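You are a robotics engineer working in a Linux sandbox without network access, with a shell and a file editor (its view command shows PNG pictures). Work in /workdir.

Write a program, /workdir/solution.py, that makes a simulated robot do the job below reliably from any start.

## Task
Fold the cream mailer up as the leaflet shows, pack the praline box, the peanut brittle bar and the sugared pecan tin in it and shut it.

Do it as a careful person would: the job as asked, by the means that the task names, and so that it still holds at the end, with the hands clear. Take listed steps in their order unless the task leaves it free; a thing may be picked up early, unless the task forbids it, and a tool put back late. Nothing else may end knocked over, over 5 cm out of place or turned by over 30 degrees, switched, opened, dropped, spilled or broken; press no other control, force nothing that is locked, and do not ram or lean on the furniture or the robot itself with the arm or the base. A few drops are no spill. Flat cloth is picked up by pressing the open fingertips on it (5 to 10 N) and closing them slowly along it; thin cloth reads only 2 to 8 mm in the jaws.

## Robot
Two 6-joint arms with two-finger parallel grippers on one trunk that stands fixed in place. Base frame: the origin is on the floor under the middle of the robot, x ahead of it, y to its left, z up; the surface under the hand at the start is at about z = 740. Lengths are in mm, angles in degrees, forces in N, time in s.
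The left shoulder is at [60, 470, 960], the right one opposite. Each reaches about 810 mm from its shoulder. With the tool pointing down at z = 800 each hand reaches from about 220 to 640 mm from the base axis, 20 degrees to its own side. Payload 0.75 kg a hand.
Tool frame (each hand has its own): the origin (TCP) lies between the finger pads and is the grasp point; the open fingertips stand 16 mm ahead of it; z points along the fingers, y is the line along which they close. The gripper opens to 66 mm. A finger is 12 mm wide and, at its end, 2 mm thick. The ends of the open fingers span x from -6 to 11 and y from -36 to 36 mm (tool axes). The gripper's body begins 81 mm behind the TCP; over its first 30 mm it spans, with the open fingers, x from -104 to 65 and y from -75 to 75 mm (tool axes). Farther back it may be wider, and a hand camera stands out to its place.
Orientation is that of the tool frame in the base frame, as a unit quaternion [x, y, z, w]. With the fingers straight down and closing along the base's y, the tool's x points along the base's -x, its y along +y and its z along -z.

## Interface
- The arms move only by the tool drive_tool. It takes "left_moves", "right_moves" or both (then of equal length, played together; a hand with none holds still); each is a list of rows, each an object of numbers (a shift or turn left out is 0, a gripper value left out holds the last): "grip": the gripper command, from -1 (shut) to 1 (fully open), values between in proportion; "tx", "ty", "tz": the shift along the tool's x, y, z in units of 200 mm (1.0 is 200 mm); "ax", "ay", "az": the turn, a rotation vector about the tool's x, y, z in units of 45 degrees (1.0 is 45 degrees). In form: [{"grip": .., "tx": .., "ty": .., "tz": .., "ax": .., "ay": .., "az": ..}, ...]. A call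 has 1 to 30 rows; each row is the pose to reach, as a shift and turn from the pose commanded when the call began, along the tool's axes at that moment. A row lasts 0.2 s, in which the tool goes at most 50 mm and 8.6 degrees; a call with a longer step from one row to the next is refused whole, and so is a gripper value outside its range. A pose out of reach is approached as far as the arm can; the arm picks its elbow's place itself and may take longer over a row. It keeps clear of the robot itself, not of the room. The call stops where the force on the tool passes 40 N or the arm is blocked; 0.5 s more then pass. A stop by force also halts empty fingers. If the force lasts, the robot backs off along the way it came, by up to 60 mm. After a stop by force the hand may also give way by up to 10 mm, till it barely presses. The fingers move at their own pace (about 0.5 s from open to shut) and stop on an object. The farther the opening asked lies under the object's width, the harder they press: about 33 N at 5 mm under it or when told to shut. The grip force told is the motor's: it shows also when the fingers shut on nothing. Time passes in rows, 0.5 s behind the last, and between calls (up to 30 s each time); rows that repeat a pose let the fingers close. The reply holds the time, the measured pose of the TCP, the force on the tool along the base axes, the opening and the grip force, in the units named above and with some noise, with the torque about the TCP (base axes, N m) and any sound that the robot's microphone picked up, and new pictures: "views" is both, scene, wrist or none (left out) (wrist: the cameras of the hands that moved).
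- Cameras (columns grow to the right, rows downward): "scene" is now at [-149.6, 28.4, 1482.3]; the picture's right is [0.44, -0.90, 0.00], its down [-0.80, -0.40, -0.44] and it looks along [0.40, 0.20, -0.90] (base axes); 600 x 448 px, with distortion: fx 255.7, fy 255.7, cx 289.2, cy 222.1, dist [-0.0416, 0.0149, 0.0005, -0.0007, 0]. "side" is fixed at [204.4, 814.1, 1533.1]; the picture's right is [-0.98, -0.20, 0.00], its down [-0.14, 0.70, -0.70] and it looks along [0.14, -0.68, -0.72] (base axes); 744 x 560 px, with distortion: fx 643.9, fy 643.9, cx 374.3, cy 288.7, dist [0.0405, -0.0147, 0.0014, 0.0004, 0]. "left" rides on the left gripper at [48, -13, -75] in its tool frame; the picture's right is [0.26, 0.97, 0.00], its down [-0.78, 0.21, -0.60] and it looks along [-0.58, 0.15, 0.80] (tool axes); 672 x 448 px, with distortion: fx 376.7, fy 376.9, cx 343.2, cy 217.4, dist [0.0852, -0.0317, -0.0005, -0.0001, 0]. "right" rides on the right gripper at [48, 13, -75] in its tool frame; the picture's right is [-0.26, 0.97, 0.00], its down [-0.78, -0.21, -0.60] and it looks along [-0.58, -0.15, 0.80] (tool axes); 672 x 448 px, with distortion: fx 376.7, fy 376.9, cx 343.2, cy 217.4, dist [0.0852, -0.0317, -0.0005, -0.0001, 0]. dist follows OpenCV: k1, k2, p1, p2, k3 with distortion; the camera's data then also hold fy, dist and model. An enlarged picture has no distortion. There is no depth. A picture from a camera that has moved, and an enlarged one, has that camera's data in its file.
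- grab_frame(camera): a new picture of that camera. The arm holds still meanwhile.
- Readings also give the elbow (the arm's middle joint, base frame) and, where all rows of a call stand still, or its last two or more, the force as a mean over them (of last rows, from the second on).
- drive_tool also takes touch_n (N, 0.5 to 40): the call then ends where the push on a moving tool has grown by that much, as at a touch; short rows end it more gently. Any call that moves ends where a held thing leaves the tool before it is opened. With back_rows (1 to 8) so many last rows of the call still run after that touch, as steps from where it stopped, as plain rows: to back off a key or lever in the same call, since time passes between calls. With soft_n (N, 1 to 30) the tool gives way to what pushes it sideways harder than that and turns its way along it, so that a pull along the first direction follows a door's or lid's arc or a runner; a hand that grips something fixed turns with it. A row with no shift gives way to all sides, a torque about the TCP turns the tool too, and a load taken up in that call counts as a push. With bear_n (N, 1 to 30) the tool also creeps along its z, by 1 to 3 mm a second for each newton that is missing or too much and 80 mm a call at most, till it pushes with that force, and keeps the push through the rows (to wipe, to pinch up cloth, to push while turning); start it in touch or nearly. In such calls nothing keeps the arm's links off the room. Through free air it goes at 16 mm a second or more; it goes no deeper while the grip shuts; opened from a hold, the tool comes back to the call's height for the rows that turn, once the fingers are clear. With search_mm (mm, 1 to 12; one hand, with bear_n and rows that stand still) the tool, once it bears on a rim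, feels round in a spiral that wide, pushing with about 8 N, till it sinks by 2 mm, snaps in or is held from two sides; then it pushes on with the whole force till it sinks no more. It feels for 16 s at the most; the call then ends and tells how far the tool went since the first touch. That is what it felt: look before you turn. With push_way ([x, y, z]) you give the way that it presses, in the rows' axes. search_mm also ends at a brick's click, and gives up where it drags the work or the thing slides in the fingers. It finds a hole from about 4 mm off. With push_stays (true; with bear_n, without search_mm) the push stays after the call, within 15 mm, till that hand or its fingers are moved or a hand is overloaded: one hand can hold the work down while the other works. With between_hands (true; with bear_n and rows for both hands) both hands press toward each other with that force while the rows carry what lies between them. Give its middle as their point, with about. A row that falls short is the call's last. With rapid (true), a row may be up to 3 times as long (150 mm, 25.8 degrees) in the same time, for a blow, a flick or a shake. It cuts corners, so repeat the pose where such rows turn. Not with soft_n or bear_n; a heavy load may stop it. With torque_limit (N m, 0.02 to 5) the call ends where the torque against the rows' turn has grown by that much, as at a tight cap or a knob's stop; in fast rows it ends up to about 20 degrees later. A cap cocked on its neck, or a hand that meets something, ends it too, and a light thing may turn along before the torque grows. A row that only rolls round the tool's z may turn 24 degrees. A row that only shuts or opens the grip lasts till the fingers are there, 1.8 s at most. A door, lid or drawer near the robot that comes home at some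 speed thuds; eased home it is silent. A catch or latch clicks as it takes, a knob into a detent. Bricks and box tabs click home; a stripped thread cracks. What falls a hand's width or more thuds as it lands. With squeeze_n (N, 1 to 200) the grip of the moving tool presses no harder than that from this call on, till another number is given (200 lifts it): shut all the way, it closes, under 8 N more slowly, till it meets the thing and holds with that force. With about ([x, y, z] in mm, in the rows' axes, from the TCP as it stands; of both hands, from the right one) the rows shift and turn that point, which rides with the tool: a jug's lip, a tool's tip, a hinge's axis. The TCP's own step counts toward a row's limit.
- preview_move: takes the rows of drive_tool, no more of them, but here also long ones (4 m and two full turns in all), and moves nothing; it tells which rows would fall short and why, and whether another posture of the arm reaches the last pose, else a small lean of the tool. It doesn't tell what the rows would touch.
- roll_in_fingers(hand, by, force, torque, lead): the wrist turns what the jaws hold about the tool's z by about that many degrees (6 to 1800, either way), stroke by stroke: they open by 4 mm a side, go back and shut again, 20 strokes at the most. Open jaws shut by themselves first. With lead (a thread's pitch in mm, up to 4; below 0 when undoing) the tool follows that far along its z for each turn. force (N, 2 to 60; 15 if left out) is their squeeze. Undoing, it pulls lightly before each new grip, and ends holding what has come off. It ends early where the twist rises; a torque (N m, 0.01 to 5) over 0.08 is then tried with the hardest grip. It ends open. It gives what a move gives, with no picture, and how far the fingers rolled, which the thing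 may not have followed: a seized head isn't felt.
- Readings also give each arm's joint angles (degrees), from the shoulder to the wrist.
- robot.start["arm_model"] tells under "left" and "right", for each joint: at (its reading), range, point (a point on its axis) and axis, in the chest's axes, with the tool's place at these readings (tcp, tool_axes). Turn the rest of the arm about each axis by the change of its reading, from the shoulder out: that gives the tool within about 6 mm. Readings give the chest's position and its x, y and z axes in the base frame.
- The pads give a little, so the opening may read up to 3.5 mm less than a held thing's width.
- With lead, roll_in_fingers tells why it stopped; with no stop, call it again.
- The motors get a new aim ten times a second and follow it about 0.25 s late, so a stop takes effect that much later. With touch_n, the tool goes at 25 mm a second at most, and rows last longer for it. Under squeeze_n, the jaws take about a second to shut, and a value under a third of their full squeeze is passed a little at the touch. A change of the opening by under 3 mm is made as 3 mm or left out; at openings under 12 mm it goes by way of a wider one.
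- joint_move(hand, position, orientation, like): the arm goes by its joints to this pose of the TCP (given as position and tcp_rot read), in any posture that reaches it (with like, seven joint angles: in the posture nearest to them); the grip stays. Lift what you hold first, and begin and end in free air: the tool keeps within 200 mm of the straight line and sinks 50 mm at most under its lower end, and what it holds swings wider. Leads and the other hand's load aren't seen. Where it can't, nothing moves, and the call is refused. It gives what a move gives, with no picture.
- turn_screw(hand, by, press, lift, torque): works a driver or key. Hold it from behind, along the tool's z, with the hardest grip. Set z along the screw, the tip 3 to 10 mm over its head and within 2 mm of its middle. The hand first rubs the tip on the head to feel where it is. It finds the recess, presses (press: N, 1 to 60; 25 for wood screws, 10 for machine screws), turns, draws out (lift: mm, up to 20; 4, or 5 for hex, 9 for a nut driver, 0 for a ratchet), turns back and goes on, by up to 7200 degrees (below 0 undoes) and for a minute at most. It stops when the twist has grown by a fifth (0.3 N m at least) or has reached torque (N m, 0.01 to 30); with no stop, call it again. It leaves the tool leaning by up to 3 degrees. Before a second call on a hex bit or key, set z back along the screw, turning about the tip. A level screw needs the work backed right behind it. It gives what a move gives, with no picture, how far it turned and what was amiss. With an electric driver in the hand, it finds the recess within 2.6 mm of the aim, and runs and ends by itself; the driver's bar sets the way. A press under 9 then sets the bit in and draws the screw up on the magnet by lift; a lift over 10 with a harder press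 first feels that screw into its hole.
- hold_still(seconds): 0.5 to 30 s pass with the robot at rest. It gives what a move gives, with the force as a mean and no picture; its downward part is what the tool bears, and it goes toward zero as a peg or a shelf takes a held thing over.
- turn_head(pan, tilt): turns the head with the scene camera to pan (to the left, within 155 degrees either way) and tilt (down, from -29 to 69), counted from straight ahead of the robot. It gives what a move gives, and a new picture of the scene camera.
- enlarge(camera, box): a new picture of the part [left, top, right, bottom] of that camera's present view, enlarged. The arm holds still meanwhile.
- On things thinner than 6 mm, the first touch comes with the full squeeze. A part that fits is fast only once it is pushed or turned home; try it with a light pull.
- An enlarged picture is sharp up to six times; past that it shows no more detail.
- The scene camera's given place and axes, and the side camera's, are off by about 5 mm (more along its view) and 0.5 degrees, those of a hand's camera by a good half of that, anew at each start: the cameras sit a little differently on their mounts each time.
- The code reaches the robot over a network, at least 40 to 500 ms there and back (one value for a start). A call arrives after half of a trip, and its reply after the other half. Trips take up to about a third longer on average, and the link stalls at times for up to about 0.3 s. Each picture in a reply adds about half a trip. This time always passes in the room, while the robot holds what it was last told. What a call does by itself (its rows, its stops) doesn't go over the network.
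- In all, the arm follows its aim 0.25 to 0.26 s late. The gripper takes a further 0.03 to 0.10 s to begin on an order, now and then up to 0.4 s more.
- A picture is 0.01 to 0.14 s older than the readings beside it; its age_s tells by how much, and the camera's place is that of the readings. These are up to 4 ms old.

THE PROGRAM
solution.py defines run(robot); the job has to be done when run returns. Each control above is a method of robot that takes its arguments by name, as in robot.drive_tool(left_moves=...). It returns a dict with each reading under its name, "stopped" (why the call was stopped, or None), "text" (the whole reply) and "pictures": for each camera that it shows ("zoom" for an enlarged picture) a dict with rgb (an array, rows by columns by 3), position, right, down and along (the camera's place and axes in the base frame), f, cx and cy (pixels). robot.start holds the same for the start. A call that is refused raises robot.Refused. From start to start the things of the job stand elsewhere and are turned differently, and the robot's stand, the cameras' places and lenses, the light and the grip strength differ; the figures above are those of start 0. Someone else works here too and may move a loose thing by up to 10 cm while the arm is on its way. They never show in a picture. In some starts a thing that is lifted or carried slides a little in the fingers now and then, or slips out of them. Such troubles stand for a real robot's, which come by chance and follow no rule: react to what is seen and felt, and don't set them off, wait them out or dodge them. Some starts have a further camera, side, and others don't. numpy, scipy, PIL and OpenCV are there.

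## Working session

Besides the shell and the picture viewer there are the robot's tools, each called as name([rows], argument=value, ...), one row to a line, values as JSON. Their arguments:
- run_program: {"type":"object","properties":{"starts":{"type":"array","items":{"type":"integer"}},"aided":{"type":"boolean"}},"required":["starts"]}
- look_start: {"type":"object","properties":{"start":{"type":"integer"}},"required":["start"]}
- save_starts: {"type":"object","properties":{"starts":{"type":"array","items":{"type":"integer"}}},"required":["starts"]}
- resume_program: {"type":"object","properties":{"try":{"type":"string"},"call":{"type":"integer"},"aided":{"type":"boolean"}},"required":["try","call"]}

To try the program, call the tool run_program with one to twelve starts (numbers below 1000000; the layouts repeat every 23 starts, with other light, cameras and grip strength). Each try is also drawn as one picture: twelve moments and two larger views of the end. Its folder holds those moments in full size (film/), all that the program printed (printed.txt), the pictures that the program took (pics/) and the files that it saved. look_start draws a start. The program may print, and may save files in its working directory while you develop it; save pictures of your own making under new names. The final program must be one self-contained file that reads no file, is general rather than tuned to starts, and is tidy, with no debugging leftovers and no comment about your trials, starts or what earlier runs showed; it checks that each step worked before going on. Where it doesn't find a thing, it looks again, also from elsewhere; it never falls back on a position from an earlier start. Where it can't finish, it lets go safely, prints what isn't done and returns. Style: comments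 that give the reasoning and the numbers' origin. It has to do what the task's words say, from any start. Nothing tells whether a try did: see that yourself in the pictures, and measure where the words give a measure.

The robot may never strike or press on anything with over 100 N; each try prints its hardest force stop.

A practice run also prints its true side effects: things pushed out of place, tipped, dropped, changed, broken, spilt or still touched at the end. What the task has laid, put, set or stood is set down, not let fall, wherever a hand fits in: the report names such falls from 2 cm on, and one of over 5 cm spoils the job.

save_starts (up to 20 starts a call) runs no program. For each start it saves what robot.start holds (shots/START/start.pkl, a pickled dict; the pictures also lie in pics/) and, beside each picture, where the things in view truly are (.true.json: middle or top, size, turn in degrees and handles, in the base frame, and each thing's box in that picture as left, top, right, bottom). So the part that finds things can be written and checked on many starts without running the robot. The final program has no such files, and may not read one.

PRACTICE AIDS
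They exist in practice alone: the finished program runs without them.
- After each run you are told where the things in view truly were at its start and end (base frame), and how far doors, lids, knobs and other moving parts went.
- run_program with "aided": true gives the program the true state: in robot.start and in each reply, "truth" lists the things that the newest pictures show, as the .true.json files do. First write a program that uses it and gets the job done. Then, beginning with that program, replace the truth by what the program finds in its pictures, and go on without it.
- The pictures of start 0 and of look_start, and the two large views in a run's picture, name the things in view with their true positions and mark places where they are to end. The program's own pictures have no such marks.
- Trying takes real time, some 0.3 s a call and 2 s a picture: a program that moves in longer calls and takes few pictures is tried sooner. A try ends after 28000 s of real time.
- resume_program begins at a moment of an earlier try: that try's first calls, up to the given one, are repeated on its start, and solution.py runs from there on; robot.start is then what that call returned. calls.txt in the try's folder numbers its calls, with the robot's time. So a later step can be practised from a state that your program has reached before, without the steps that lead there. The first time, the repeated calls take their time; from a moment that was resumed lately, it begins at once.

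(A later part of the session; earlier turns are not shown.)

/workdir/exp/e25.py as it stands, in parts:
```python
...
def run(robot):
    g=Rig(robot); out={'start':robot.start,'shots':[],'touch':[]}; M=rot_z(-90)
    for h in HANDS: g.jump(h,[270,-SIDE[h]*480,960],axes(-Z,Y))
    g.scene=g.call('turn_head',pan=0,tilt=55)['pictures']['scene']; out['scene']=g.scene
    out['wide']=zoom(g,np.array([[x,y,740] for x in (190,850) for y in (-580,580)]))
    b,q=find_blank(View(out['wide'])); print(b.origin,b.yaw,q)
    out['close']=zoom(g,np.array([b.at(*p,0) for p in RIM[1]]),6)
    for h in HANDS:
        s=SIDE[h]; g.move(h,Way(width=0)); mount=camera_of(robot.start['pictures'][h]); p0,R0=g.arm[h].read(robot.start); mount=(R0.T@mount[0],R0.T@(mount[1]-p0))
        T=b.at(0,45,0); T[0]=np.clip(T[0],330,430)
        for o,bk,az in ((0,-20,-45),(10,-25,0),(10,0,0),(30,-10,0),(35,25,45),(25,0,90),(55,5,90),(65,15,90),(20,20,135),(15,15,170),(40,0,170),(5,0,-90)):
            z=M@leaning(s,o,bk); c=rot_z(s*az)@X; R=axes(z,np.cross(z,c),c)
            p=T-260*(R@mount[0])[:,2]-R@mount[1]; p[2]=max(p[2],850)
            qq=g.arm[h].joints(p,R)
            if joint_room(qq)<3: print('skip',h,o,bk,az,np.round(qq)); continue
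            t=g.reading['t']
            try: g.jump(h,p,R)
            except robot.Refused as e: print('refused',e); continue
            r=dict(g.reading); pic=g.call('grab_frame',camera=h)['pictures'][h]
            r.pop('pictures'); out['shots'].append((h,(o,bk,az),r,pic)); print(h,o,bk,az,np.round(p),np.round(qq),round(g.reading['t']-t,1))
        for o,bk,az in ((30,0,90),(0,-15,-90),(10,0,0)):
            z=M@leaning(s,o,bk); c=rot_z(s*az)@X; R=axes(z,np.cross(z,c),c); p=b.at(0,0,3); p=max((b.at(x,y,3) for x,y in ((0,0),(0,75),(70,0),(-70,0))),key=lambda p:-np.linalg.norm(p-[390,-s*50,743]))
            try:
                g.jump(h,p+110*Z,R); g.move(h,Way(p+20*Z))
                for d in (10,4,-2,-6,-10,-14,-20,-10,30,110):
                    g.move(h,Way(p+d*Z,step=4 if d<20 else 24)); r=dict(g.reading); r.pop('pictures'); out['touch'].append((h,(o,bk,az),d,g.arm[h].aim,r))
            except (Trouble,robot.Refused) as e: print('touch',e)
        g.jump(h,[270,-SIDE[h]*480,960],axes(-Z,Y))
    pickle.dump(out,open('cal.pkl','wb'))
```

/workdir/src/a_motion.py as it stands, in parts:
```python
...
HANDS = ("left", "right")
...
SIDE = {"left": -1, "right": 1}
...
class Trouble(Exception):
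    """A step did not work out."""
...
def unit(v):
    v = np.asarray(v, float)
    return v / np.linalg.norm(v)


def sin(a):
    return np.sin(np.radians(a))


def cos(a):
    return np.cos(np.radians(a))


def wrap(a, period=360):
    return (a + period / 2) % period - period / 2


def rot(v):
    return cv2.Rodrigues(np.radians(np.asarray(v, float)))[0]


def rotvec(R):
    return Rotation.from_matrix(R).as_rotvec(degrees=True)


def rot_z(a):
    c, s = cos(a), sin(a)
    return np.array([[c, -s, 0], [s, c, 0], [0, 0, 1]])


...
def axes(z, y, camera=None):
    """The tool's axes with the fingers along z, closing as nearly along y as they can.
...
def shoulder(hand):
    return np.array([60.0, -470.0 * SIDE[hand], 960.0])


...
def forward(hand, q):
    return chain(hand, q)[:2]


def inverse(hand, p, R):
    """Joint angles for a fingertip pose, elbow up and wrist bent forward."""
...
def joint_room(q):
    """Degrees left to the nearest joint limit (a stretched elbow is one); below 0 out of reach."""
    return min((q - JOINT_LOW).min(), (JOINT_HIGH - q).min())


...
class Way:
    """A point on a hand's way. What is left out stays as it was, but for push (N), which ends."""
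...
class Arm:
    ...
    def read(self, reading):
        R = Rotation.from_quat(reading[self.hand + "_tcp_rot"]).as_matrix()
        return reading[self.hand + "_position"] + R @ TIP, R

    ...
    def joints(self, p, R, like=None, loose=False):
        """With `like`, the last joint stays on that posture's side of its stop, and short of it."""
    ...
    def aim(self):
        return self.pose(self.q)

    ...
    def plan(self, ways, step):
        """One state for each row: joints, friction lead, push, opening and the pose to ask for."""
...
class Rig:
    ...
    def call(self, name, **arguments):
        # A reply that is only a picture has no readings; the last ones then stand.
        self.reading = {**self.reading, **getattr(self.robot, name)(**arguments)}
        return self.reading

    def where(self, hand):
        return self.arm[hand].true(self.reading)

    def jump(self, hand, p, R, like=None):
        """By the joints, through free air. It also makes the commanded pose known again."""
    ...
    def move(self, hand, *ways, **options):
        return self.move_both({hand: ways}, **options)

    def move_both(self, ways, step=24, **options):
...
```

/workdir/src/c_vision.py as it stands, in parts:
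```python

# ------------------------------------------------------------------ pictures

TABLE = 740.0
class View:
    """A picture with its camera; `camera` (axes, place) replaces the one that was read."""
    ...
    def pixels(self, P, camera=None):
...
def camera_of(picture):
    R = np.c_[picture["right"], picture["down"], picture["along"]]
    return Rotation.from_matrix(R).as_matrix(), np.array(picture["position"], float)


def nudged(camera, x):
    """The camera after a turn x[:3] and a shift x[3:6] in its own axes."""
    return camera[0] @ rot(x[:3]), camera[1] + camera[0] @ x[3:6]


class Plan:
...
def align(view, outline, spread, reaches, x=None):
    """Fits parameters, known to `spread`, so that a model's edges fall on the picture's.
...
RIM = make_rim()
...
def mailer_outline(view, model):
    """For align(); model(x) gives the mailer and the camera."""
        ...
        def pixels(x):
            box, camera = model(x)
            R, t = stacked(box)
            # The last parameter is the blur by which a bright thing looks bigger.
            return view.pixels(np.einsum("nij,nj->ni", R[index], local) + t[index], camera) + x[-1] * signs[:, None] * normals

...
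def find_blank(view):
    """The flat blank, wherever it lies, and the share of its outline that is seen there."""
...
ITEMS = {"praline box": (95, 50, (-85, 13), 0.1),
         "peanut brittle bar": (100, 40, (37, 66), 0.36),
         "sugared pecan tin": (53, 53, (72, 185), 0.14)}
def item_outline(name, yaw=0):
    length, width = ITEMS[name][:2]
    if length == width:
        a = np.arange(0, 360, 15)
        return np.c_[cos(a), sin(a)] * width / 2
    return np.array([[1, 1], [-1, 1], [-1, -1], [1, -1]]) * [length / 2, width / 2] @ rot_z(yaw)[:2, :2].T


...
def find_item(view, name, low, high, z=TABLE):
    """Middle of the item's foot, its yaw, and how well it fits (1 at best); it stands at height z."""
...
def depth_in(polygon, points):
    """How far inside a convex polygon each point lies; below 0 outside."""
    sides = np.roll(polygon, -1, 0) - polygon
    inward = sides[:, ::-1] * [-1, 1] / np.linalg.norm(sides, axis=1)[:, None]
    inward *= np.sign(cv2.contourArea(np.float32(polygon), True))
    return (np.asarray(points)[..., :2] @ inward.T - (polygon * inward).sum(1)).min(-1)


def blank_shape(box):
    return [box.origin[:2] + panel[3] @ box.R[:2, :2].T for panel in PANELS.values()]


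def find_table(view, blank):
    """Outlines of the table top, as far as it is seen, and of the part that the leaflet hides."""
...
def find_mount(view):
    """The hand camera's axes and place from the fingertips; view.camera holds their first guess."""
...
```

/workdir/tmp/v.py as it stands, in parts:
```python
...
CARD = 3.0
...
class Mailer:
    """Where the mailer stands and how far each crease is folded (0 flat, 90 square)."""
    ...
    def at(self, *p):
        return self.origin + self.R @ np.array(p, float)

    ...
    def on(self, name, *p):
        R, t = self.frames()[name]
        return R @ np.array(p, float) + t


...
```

```bash
cd /workdir; cat > src/d_eyes.py <<'E'


def leaning(side, out, back):
    """Direction, in the mailer's frame, of fingers whose wrist leans to their own side and toward the lid."""
    return unit([-side * np.tan(np.radians(out)), -np.tan(np.radians(back)), -1])


WORK_YAW = -90      # the mailer is worked with its lid away from the robot
# Lean outward, lean back and the hand camera's bearing (0 ahead, 90 inward), like those of the work.
LOOKS = ((5, 0, -90), (0, -15, -45), (10, -20, 0), (25, 5, 0), (25, 0, 90), (50, 10, 80),
         (60, 0, 100), (15, 15, 150), (35, 5, 165))


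class Eyes(Rig):
    """Looks at things, and learns where the cameras and the hands truly are."""

    def __init__(self, robot):
        super().__init__(robot)
        self.scene_error = np.zeros(6)
        self.mount = {}

    def park(self, hand):
        """Beside the table's middle, out of the scene camera's way."""
        place = np.array([270, -SIDE[hand] * 480, 960])
        if np.linalg.norm(self.arm[hand].aim[0] - place) > 30:
            self.jump(hand, place, axes(-Z, Y))

    def face_table(self):
        self.scene = View(self.call("turn_head", pan=0, tilt=55)["pictures"]["scene"])

    def enlarged(self, points, margin=0):
        """A new, enlarged scene picture that holds these points."""
        uv = self.scene.pixels(np.array(points, float), nudged(self.scene.camera, self.scene_error))
        box = np.r_[np.maximum(uv.min(0) - margin, 0), np.minimum(uv.max(0) + margin, self.scene.size - 1)]
        picture = self.call("enlarge", camera="scene", box=[int(v) for v in box])["pictures"]["zoom"]
        return View(picture, nudged(camera_of(picture), self.scene_error))

    def overview(self):
        return self.enlarged([(x, y, TABLE) for x in (190, 850) for y in (-600, 600)])

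    def look_flat(self):
        """Finds the flat blank, first roughly on the whole table and then from close."""
        for _ in range(3):
            self.box, seen = find_blank(self.overview())
            if seen > 0.55:
                view = self.enlarged(np.c_[RIM[1], np.zeros(len(RIM[1]))] @ self.box.R.T + self.box.origin, 8)
                self.box, seen = find_blank(view)
            if seen > 0.55:
                return view
            for hand in HANDS:
                self.park(hand)
        raise Trouble("the flat mailer is not to be seen")

    def hand_view(self, hand, picture=None):
        """A new picture of the hand's camera, placed by the true fingertips."""
        picture = picture or self.call("grab_frame", camera=hand)["pictures"][hand]
        (p, R), mount = self.where(hand), self.mount[hand]
        return View(picture, (R @ mount[0], p + R @ mount[1]))

    def learn_mount(self, hand):
        for _ in range(3):
            picture = self.call("grab_frame", camera=hand)["pictures"][hand]
            (p, R), camera = self.arm[hand].read(self.reading), camera_of(picture)
            self.mount[hand], seen = find_mount(View(picture, (R.T @ camera[0], R.T @ (camera[1] - p))))
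            if seen > 0.8:
                return
            # Black fingers show only against something bright.
            self.jump(hand, self.box.origin + [0, -SIDE[hand] * 100, 150], axes(-Z, Y))
        raise Trouble(f"the {hand} camera does not show its fingers")

    def sightings(self, hand):
        """From several postures: the joints as read, and the fingertips' pose as the blank shows it."""
        s, mount, found = SIDE[hand], self.mount[hand], []
        target = np.array([380, 0, TABLE]) + np.clip(self.box.at(0, 45, 0) - [380, 0, TABLE], -60, 60)
        for out, back, bearing in LOOKS:
            z, camera = rot_z(WORK_YAW) @ leaning(s, out, back), rot_z(s * bearing) @ X
            R = axes(z, np.cross(z, camera), camera)
            # From 320 mm most of the blank fits the picture.
            p = target - R @ (320 * mount[0][:, 2] + mount[1])
            p[0], p[2] = min(p[0], 480), max(p[2], TABLE + 130)
            if joint_room(self.arm[hand].joints(p, R)) < 3:
                continue
            self.jump(hand, p, R)
            view, (p, R) = self.hand_view(hand), self.where(hand)

            def model(x):
                turned, moved = nudged((R, p), x)
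                return self.box, (turned @ mount[0], moved + turned @ mount[1])

            x, spread, seen, sought = align(view, mailer_outline(view, model), [3, 3, 5, 12, 12, 12, 0.5],
                                            (60, 40, 24, 12, 6, 4, 4))
            if seen > max(35, 0.75 * sought):
                found.append((hand, inverse(hand, *self.arm[hand].read(self.reading)), nudged((R, p), x), spread[:6, :6]))
        self.park(hand)
        return found

    def calibrate(self):
        """Finds each joint's zero and the scene camera's error, with the flat blank as the target."""
        for _ in range(3):
            before = self.box
            found = [sighting for hand in HANDS for sighting in self.sightings(hand)]
            view = self.look_flat()
            moved = np.linalg.norm(self.box.at(0, 200, 0) - before.at(0, 200, 0)) + np.linalg.norm(self.box.origin - before.origin)
            if moved < 4 and all(sum(s[0] == hand for s in found) >= 3 for hand in HANDS):
                break
        else:
            raise Trouble("the hand cameras do not show the blank well enough")

        def misfits(x):
            # The blank's own place is known only as well as the scene camera's.
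            turn, out = rot_z(x[14]), [x / ([1, 1, 1, 2, 1.5, 4] * 2 + [8, 8, 1])]
            for hand, q, (seen_R, seen_p), spread in found:
                p, R = forward(hand, q + x[:12].reshape(2, 6)[HANDS.index(hand)])
                seen_R, seen_p = turn @ seen_R, before.origin + [x[12], x[13], 0] + turn @ (seen_p - before.origin)
                misfit = np.r_[rotvec(seen_R.T @ R), seen_R.T @ (p - seen_p)]
                out.append(np.linalg.solve(np.linalg.cholesky(spread + np.diag([0.15] * 3 + [0.5] * 3) ** 2), misfit))
            return np.concatenate(out)

        x = least_squares(misfits, np.zeros(15), loss="soft_l1").x
        for hand, zero in zip(HANDS, x[:12].reshape(2, 6)):
            self.arm[hand].zero = zero
            self.arm[hand].shift = 1.2 * Z      # touches show the fingertips this much higher
        self.box = Mailer(before.origin + [x[12], x[13], 0], rot_z(x[14]) @ before.R)
        model = lambda x: (self.box, nudged(view.camera, x))
        self.scene_error = align(view, mailer_outline(view, model), [0.5, 0.5, 0.5, 4, 4, 7, 0.3], (40, 24, 12, 6, 4, 4))[0][:6]
E
cat > src/e_place.py <<'E'


def block(x, y, z):
    return np.stack(np.meshgrid(np.linspace(*x, 3), np.linspace(*y, 7), np.linspace(*z, 3)), -1).reshape(-1, 3)


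# The gripper's rail, its camera and the bracket opposite, from the fingertips (tool axes).
HAND_BODY = np.vstack([block((-23, 15), (-75, 75), (-121, -94)), block((34, 61), (-25, 25), (-112, -87)),
                       block((-116, -41), (-22, 22), (-155, -115))])
STAND_FRONT, STAND_TOP = 180, 833       # the robot's own stand


def level(v):
    return unit(np.asarray(v, float) * [1, 1, 0])


def reaching(along, lean, camera=-1):
    """Fingers that lean back against `along` and close across it; the camera is under (-1) or over them."""
    return axes(sin(lean) * along - cos(lean) * Z, np.cross(Z, along), camera * along)


class Hands(Eyes):
    """Basic moves. Points and axes given to way() are in the mailer's frame."""

    def way(self, p, R=None, width=None, push=(0, 0, 0), step=None):
        M = self.box.R
        return Way(self.box.at(*p), None if R is None else M @ R, width, M @ np.array(push, float), step)

    def finger_way(self, p, R, width, other, **more):
        """The same for one finger's tip; the second finger lies toward `other` from it."""
        return self.way(p + R[:, 1] * np.sign(R[:, 1] @ other) * width / 2, R, width, **more)

    def stand_gap(self, p, R):
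        body = HAND_BODY @ R.T + p
        return np.maximum(body[:, 0] - STAND_FRONT, body[:, 2] - STAND_TOP).min()

    def fits(self, hand, p, R):
        """Whether the arm reaches this pose, clear of its stand, the table and the leaflet."""
        body = HAND_BODY @ R.T + p
        return (joint_room(self.arm[hand].joints(p, R, loose=True)) > 3 and abs(inverse(hand, p, R)[5]) < 162
                and self.stand_gap(p, R) > 18 and body[:, 2].min() > TABLE + 22 and self.leaflet_gap(body) > 8)

    def leaflet_gap(self, points):
        return 999 if self.leaflet is None else -depth_in(self.leaflet, points).max()

    def pause(self, seconds):
        self.call("hold_still", seconds=seconds)

    def feel_down(self, *hands):
        """Sinks till the fingers rest on something, which shows in their falling behind the aim."""
        for depth in (11, 4, 4, 4):
            self.move_both({hand: [Way(self.arm[hand].aim[0] - depth * Z, step=3)] for hand in hands})
            hands = [hand for hand in hands if self.where(hand)[0][2] - self.arm[hand].aim[0][2] < 2]
            if not hands:
                return
        raise Trouble(f"the {hands[0]} hand feels nothing under it")

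    def press(self, hand, force):
        self.feel_down(hand)
        self.move(hand, Way(self.where(hand)[0], push=-force * Z))

    def lift_off(self, height, *hands):
        """The push ends first, or the fingers would drag what they pressed."""
        places = {hand: self.where(hand)[0] for hand in hands}
        self.move_both({hand: [Way(p + 2 * Z), Way(p + height * Z)] for hand, p in places.items()})


class Placer(Hands):
    """Moves the flat blank to where both hands can work it, and the sweets out of its way."""

    def survey(self):
        view = self.overview()
        self.table, self.leaflet = find_table(view, self.box)
        if self.table is None:
            raise Trouble("the table is not to be seen")
        self.items = {name: find_item(view, name, (170, -620), (760, 620)) for name in ITEMS}

    def locate(self, name):
        """An item's place and yaw, from the scene camera or else from a hand's camera."""
        for hand in HANDS:
            self.park(hand)
        view = self.overview()
        centre, yaw, fit = find_item(view, name, (170, -620), (760, 620))
        for x, y in ((330, 330), (480, 250), (330, -330), (480, -250), (330, 60)):
            if fit > 0.5:
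                break
            hand = "left" if y > 0 else "right"
            self.jump(hand, [x, y, TABLE + 280], reaching(level([x, y, 0] - shoulder(hand)), 0))
            centre, yaw, fit = find_item(self.hand_view(hand), name, (170, -620), (760, 620))
            self.park(hand)
        if fit <= 0.5:
            raise Trouble(f"the {name} is not to be seen")
        return centre, yaw

    def grasp(self, hand, name, centre, yaw):
        """A pose that takes the item across its width, and whether it also fits into the mailer."""
        away = level(centre - shoulder(hand))
        turns = (0, 40, -40, 80, -80) if ITEMS[name][0] == ITEMS[name][1] else wrap(yaw - bearing(away) + np.array([0, 180]))
        # Far things need more lean, and long ones then a grip near their end.
        for lean, inset in ((12, 0), (2, 0), (20, 0), (28, 0), (28, 18), (36, 18), (36, 30), (42, 30)):
            for camera in (-1, 1):
                for turn in sorted(turns, key=abs):
                    along = rot_z(turn) @ away
                    R = reaching(along, lean, camera)
                    p = centre - min(inset, ITEMS[name][0] - ITEMS[name][1]) * along + (4 + 5 * sin(lean)) * Z
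                    if self.fits(hand, p, R) and self.fits(hand, p - 90 * R[:, 2], R):
                        return p, R, lean <= 12 and camera < 0
        raise Trouble(f"the {name} is out of reach")

    def take(self, name):
        """Picks the item up by 30 mm. Gives the hand and whether its grip fits into the mailer."""
        centre, yaw = self.locate(name)
        hand = "left" if centre[1] > 0 else "right"
        for attempt in range(4):
            p, R, handy = self.grasp(hand, name, centre, yaw)
            if attempt:
                self.move(hand, Way(self.arm[hand].aim[0] + 30 * Z))
            self.jump(hand, p - 90 * R[:, 2] + 15 * Z, R)
            self.move(hand, Way(p - 70 * R[:, 2], width=66), squeeze_n=200)
            # It may have been moved since the overview, and this camera is the more exact.
            seen, yaw, fit = find_item(self.hand_view(hand), name, centre - 120, centre + 120)
            moved, centre = np.linalg.norm(seen - centre), seen
            if fit > 0.5 and moved < 15:
                break
            if fit <= 0.5:
                centre, yaw = self.locate(name)
        else:
            raise Trouble(f"the {name} does not stay in view")
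        p, facing, handy = self.grasp(hand, name, centre, yaw)
        if np.linalg.norm(rotvec(R.T @ facing)) > 30:
            self.jump(hand, p - 90 * facing[:, 2] + 15 * Z, facing)
        self.move(hand, Way(p - 25 * facing[:, 2], facing), Way(p, step=10))
        # Sweets dent from 7 N on.
        self.move(hand, Way(width=0), Way(), Way(), squeeze_n=5)
        self.carried = (hand, name, facing.T @ (centre - p))
        self.check_load()
        self.move(hand, Way(p + 30 * Z, step=12))
        self.check_load()
        return hand, handy

    def check_load(self):
        hand, name, _ = self.carried
        if abs(self.reading[hand + "_width"] - ITEMS[name][1] + 1) > 5:
            raise Trouble(f"the {name} is not in the {hand} hand as it should be")

    def set_down(self, p):
        """Lowers the load till it stands (the fingers then at p) and opens just clear of it."""
        hand, name, _ = self.carried
        self.move(hand, Way(p + 6 * Z, step=12), Way(p - 2 * Z, step=3), Way())
        self.check_load()
        self.move(hand, Way(self.where(hand)[0], width=ITEMS[name][1] + 5), Way(), Way(), squeeze_n=200)
        self.carried = None

    def stow(self, keep_clear):
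        """Sets the load down on free table beside the work, turned so that it is easy to take again."""
        hand, name, offset = self.carried
        (p, R), arm = self.arm[hand].aim, self.arm[hand]
        others = np.array([centre for other, (centre, _, fit) in self.items.items() if other != name and fit > 0.5] + [9e3 * Z])
        spots = [np.array([x, -SIDE[hand] * y, TABLE]) for x in range(300, 521, 20) for y in range(200, 501, 20)]
        for spot in sorted(spots, key=lambda spot: np.linalg.norm(spot - [400, -SIDE[hand] * 350, TABLE])):
            if (depth_in(self.table, spot) < 70 or self.leaflet_gap(spot) < 130
                    or np.linalg.norm(others - spot, axis=1).min() < 125
                    or np.linalg.norm(keep_clear - spot[:2], axis=1).min() < 95):
                continue
            for turn in (0, 20, -20, 40, -40, 60, -60, 80, -80):
                facing = rot_z(bearing(spot - shoulder(hand)) - bearing(p - shoulder(hand)) + turn) @ R
                end = spot - facing @ offset
                ways = [Way(end + 30 * Z, facing)]
                try:
                    arm.plan(ways, 24)
                    handy = self.grasp(hand, name, spot, bearing(facing[:, 1]) + 90)[2]
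                except Trouble:
                    continue
                if handy and self.fits(hand, end, facing):
                    self.move(hand, *ways)
                    self.set_down(end)
                    self.move(hand, Way(end - 100 * facing[:, 2]))
                    self.items[name] = (spot, bearing(facing[:, 1]) + 90, 1)
                    return
        self.set_down(p - 30 * Z)
        raise Trouble(f"there is no free place for the {name}")

    def clear(self, boxes):
        """Moves every item that lies within a finger's room (40 mm) of the blank at these poses."""
        keep_clear = np.vstack([box.origin[:2] + RIM[1][::2] @ box.R[:2, :2].T for box in boxes])
        for name, (centre, yaw, fit) in self.items.items():
            outline = centre[:2] + item_outline(name, yaw)
            if fit > 0.5 and depth_in(outline, keep_clear).max() > -40:
                self.take(name)
                self.stow(keep_clear)
                return True
        return False

    def work_place(self):
        """As near x = 378 as the leaflet allows; nearer than 365 the stand is in the hands' way."""
        edge = np.argmax(depth_in(self.table, np.c_[np.arange(400), np.zeros(400)]) > 0)
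        # A finger must not meet the table's edge just outside the blank's.
        wanted = 378 if edge < 254 else edge + 98
        best = (-np.inf,)
        for y in (0, -10, 10, -20, 20):
            for x in np.arange(wanted, 340, -1):
                box = Mailer([x, y, TABLE], rot_z(WORK_YAW))
                if self.leaflet_gap(np.vstack(blank_shape(box))) > 5:
                    best = max(best, (min(x, 370) - abs(y) / 9 - y / 1000, box))
                    break
        return best[1] if len(best) > 1 else box

    def route(self, goal):
        """Poses from here to the goal. The blank turns about its middle and keeps off the leaflet."""
        middle, turn = np.array([0, 45, 0]), wrap(goal.yaw - self.box.yaw)
        start, shift = self.box.at(*middle), goal.at(*middle) - self.box.at(*middle)
        count = int(max(abs(turn) / 3, np.linalg.norm(shift) / 8)) + 1
        boxes = [self.box]
        for u in np.arange(1, count + 1) / count:
            R = rot_z(self.box.yaw + u * turn)
            box = Mailer(start + u * shift - R @ middle, R)
            box.origin[0] -= max(5 - self.leaflet_gap(np.vstack(blank_shape(box))), 0)
            boxes.append(box)
        return boxes

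    def drag(self, route):
        """Slides the blank along as much of the route as both hands, pressed on it, can follow.

        One hand cannot turn it: the table's friction acts out at the panels' corners.
        """
        spots = [(s * x, y, CARD) for s in (-1, 1) for x, y in ((65, 0), (125, 0), (190, 0), (65, 75), (60, 150), (65, -75), (30, 220))]

        def poses(hand, spot):
            for box in route:
                p = box.at(*spot)
                R = reaching(level(p - shoulder(hand)), 30)
                if not self.fits(hand, p, R) or depth_in(self.table, p) < 15 or -SIDE[hand] * p[1] < -190:
                    return
                yield p, R

        left, right = ([list(poses(hand, spot)) for spot in spots] for hand in HANDS)
        best = (1.0,)
        for a in left:
            for b in right:
                apart = [p[1] - q[1] > 80 and np.linalg.norm(p - q) > 150 for (p, _), (q, _) in zip(a, b)]
                count = (apart + [False]).index(False)
                if count and count - abs(np.linalg.norm(a[0][0] - b[0][0]) - 250) / 1000 > best[0]:
                    best = (count - abs(np.linalg.norm(a[0][0] - b[0][0]) - 250) / 1000, a[:count], b[:count])
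        if len(best) == 1:
            raise Trouble("the hands find no place to press the blank")
        paths = dict(zip(HANDS, best[1:]))
        for hand, path in paths.items():
            self.jump(hand, path[0][0] + 90 * Z, path[0][1])
        self.move_both({hand: [Way(path[0][0] + 10 * Z, width=0)] for hand, path in paths.items()})
        self.feel_down(*HANDS)
        ways = {}
        for hand, path in paths.items():
            off = self.where(hand)[0] - path[0][0]
            places = np.array([p + off for p, _ in path])
            # Card slides on the table at half the force that presses it.
            pulls = [3.5 * step / max(np.linalg.norm(step), 3) - 7 * Z for step in np.diff(places, axis=0)]
            ways[hand] = [Way(places[0], push=-7 * Z)] + [Way(p, R, push=pull) for p, (_, R), pull in zip(places[1:], path[1:], pulls)]
        self.move_both(ways)
        self.move_both({hand: [Way(2 * way[-1].p - self.where(hand)[0], push=way[-1].push, step=3)] for hand, way in ways.items()})
        self.lift_off(90, *HANDS)

    def place(self):
        for _ in range(14):
            for hand in HANDS:
                self.park(hand)
            self.look_flat()
            self.survey()
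            goal = self.work_place()
            route = self.route(goal)
            if self.clear(route):
                continue
            off = self.box.origin - goal.origin
            if abs(off[0]) < 3.5 and abs(off[1]) < 10 and abs(wrap(self.box.yaw - goal.yaw)) < 2.5:
                return
            self.drag(route)
        raise Trouble("the blank does not get to its place")
E
python3 - <<'E'
s=open('/workdir/src/a_motion.py').read()
s=s.replace('''def rot(v):''','''def bearing(v):
    return np.degrees(np.arctan2(v[1], v[0]))


def rot(v):''')
open('/workdir/src/a_motion.py','w').write(s)
s=open('/workdir/src/d_eyes.py').read()
s=s.replace("for out, back, bearing in LOOKS","for out, back, turn in LOOKS").replace("rot_z(s * bearing)","rot_z(s * turn)")
open('/workdir/src/d_eyes.py','w').write(s)
E
```

```text
(no output)
```

```bash
cd /workdir; for r in 051 052 053 054 055 056 057; do echo "== $r"; sed -n '/^def run(robot)/,$p' runs/${r}_start4/solution.py; done; cat runs/052_start4/printed.txt | cut -c1-150 | tail -50
```

```text
== 051
def run(robot):
    g=begin(robot,50,404)
    g.look(); g.box=g.box.folded({'left outer':38,'left top':0,'left inner':0})
    g.roll_side('left')
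    g.let_go('right'); g.let_go('left'); g.look('done')
    snap(g,g.box.at(0,0,60),w=110)
== 052
def run(robot):
    g=begin(robot,51,416)
    g.lock_side('left')
    g.look('open')
    if g.box.angles['left inner']<75 and not DRY: return
    g.let_go('left'); g.let_go('right'); g.look('done')
    snap(g,g.box.at(0,0,60),w=110)
== 053
def run(robot):
    g=begin(robot,52,441)
    g.look(); b=g.box
    g.jump('left',[330,350,950],axes(-Z,Y)); g.jump('right',[330,-350,950],axes(-Z,Y))
    g.call('grab_frame',camera='scene'); snap(g,b.at(0,30,90),'scene',w=100); snap(g,b.at(0,30,90),w=85)
    for p,z,cam in (([150,-90,130],[-.6,.8,-.1],Z),([190,130,150],[-1,-.1,-.2],Y),([120,-150,70],[-.7,.6,-.3],Z)):
        z=unit(z); R=b.R@axes(z,np.cross(z,cam),cam)
        try: g.jump('right',b.at(*p),R); g.call('grab_frame',camera='right')
        except Exception as e: print(e)
== 054
def run(robot):
    g=begin(robot,52,441)
    g.look()
    g.hold_top('left')
    g.lean_back('right')
    if DRY: g.box=g.box.folded({'back':64})
    g.leave('right',150); g.leave('left',110)
    g.look()
    g.pack('left','praline box',0)
    g.pack('right','peanut brittle bar',1)
    g.pack('right','sugared pecan tin',2)
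    if not DRY: return
    g.hold_top('left')
    g.crease_tuck('right'); g.box=g.box.folded({'back':82,'tuck':52})
    g.fold_wing('right'); g.box=g.box.folded({'right wing':98})
    g.leave('left'); g.hold_top('right')
    g.fold_wing('left'); g.box=g.box.folded({'left wing':98})
    g.close_lid('left'); g.tuck_in('left')
== 055
def run(robot):
    g=begin(robot,54,518)
    g.look()
    g.hold_top('left')
    g.crease_tuck('right')
    if DRY: g.box=g.box.folded({'back':82,'tuck':52})
    g.fold_wing('right')
    if DRY: g.box=g.box.folded({'right wing':98})
    g.leave('left'); g.hold_top('right')
    g.fold_wing('left')
    if DRY: g.box=g.box.folded({'left wing':98})
    g.close_lid('left'); g.tuck_in('left')
== 056
def run(robot):
    g=begin(robot,54,518)
    g.look()
    g.hold_top('left')
    g.crease_tuck('right')
    if DRY: g.box=g.box.folded({'back':89,'tuck':52})
    g.crease_wing('right')
    if DRY: g.box=g.box.folded({'right wing':28})
    g.fold_wing('right')
    if DRY: g.box=g.box.folded({'right wing':98})
    g.leave('left'); g.hold_top('right')
    g.crease_wing('left')
    if DRY: g.box=g.box.folded({'left wing':28})
    g.fold_wing('left')
    if DRY: g.box=g.box.folded({'left wing':98})
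    g.close_lid('left')
    if DRY: g.box=g.box.folded({'lid':34})
    g.tuck_in('left'); g.press_lid('left')
    g.leave('left',130); g.leave('right',130)
    g.call('hold_still',seconds=5)
    g.look('end'); snap(g,g.box.at(0,0,40),'scene',w=90)
== 057
def run(robot):
    g=begin(robot,56,623)
    g.look()
    g.tuck_in('left')
    g.leave('left',130); g.leave('right',130)
    g.call('hold_still',seconds=5)
    g.look('end'); snap(g,g.box.at(0,0,40),'scene',w=90)
  #419 270 t501 [374.8  -4.1] -93.6  f=89 b=73 lo=90 lT=71 li=110 lfe=89 lbe=89 ro=90 rT=95 ri=85 rfe~89 rbe=89
  #419  l [-89.2 -18.1  24.1] err [ 1.8 -0.1  3.4] F [7. 3. 1.] w 10.4
  #421 squeezed t503 [374.2  -2.9] -93.4  f=89 b=73 lo=90 lT=77 li=103 lfe=89 lbe=89 ro=90 rT=95 ri=85 rfe~89 rbe=89
  #421  l [-90.7 -19.2  23.6] err [-1.4 -1.1 -0.6] F [ 0. -1.  0.] w 8.1
  #423 down 18 t505 [373.8  -2.5] -93.0  f=89 b=73 lo=90 lT=78 li=102 lfe=89 lbe=89 ro=90 rT=95 ri=85 rfe~89 rbe=89
  #423  l [-91.4 -19.7  23. ] err [-0.8 -0.6 -0.5] F [ 9.  5. 11.] w 8.9
14.8
  #425 down 26 t507 [373.8  -2.4] -93.0  f=89 b=73 lo=90 lT=80 li=101 lfe=89 lbe=89 ro=90 rT=95 ri=85 rfe~89 rbe=89
  #425  l [-91.7 -19.8  22.9] err [-1.  -0.6 -0.7] F [ 8.  4. 15.] w 8.9
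13.2
    427 heard: click
  #427 down 32 t509 [373.8  -2.4] -93.0  f=89 b=73 lo=90 lT=81 li=100 lfe=89 lbe=89 ro=90 rT=95 ri=85 rfe~89 rbe=89
  #427  l [-91.8 -19.7  22.7] err [-1.1 -0.5 -0.9] F [12.  8. 22.] w 8.9
16.9
  #432 open t512 [373.3  -2. ] -92.8  f=89 b=73 lo=90 lT=81 li=98 lfe=89 lbe=89 ro=90 rT=95 ri=85 rfe~89 rbe=89
  #441 done t525 [373.3  -2. ] -92.8  f~89 b~73 lo=90 lT=81 li=98 lfe=89 lbe=89 ro=90 rT=95 ri=85 rfe~89 rbe=89
```

```bash
cd /workdir; ls; wc -l src/*; cat mk.sh
```

```text
dry.py
exp
mk.sh
pics
runs
sheet.py
shots
solution.py
src
start0
tmp
  292 src/a_motion.py
   80 src/b_mailer.py
  353 src/c_skills.py
  327 src/c_vision.py
   47 src/chk.py
  125 src/d_eyes.py
  180 src/d_shut.py
   96 src/dev0.py
  276 src/e_place.py
   63 src/old_core.py
 1839 total
#!/bin/bash
cd /workdir; cat src/a_motion.py src/b_mailer.py src/dev0.py src/chk.py src/c_skills.py src/d_shut.py exp/$1.py > solution.py
```

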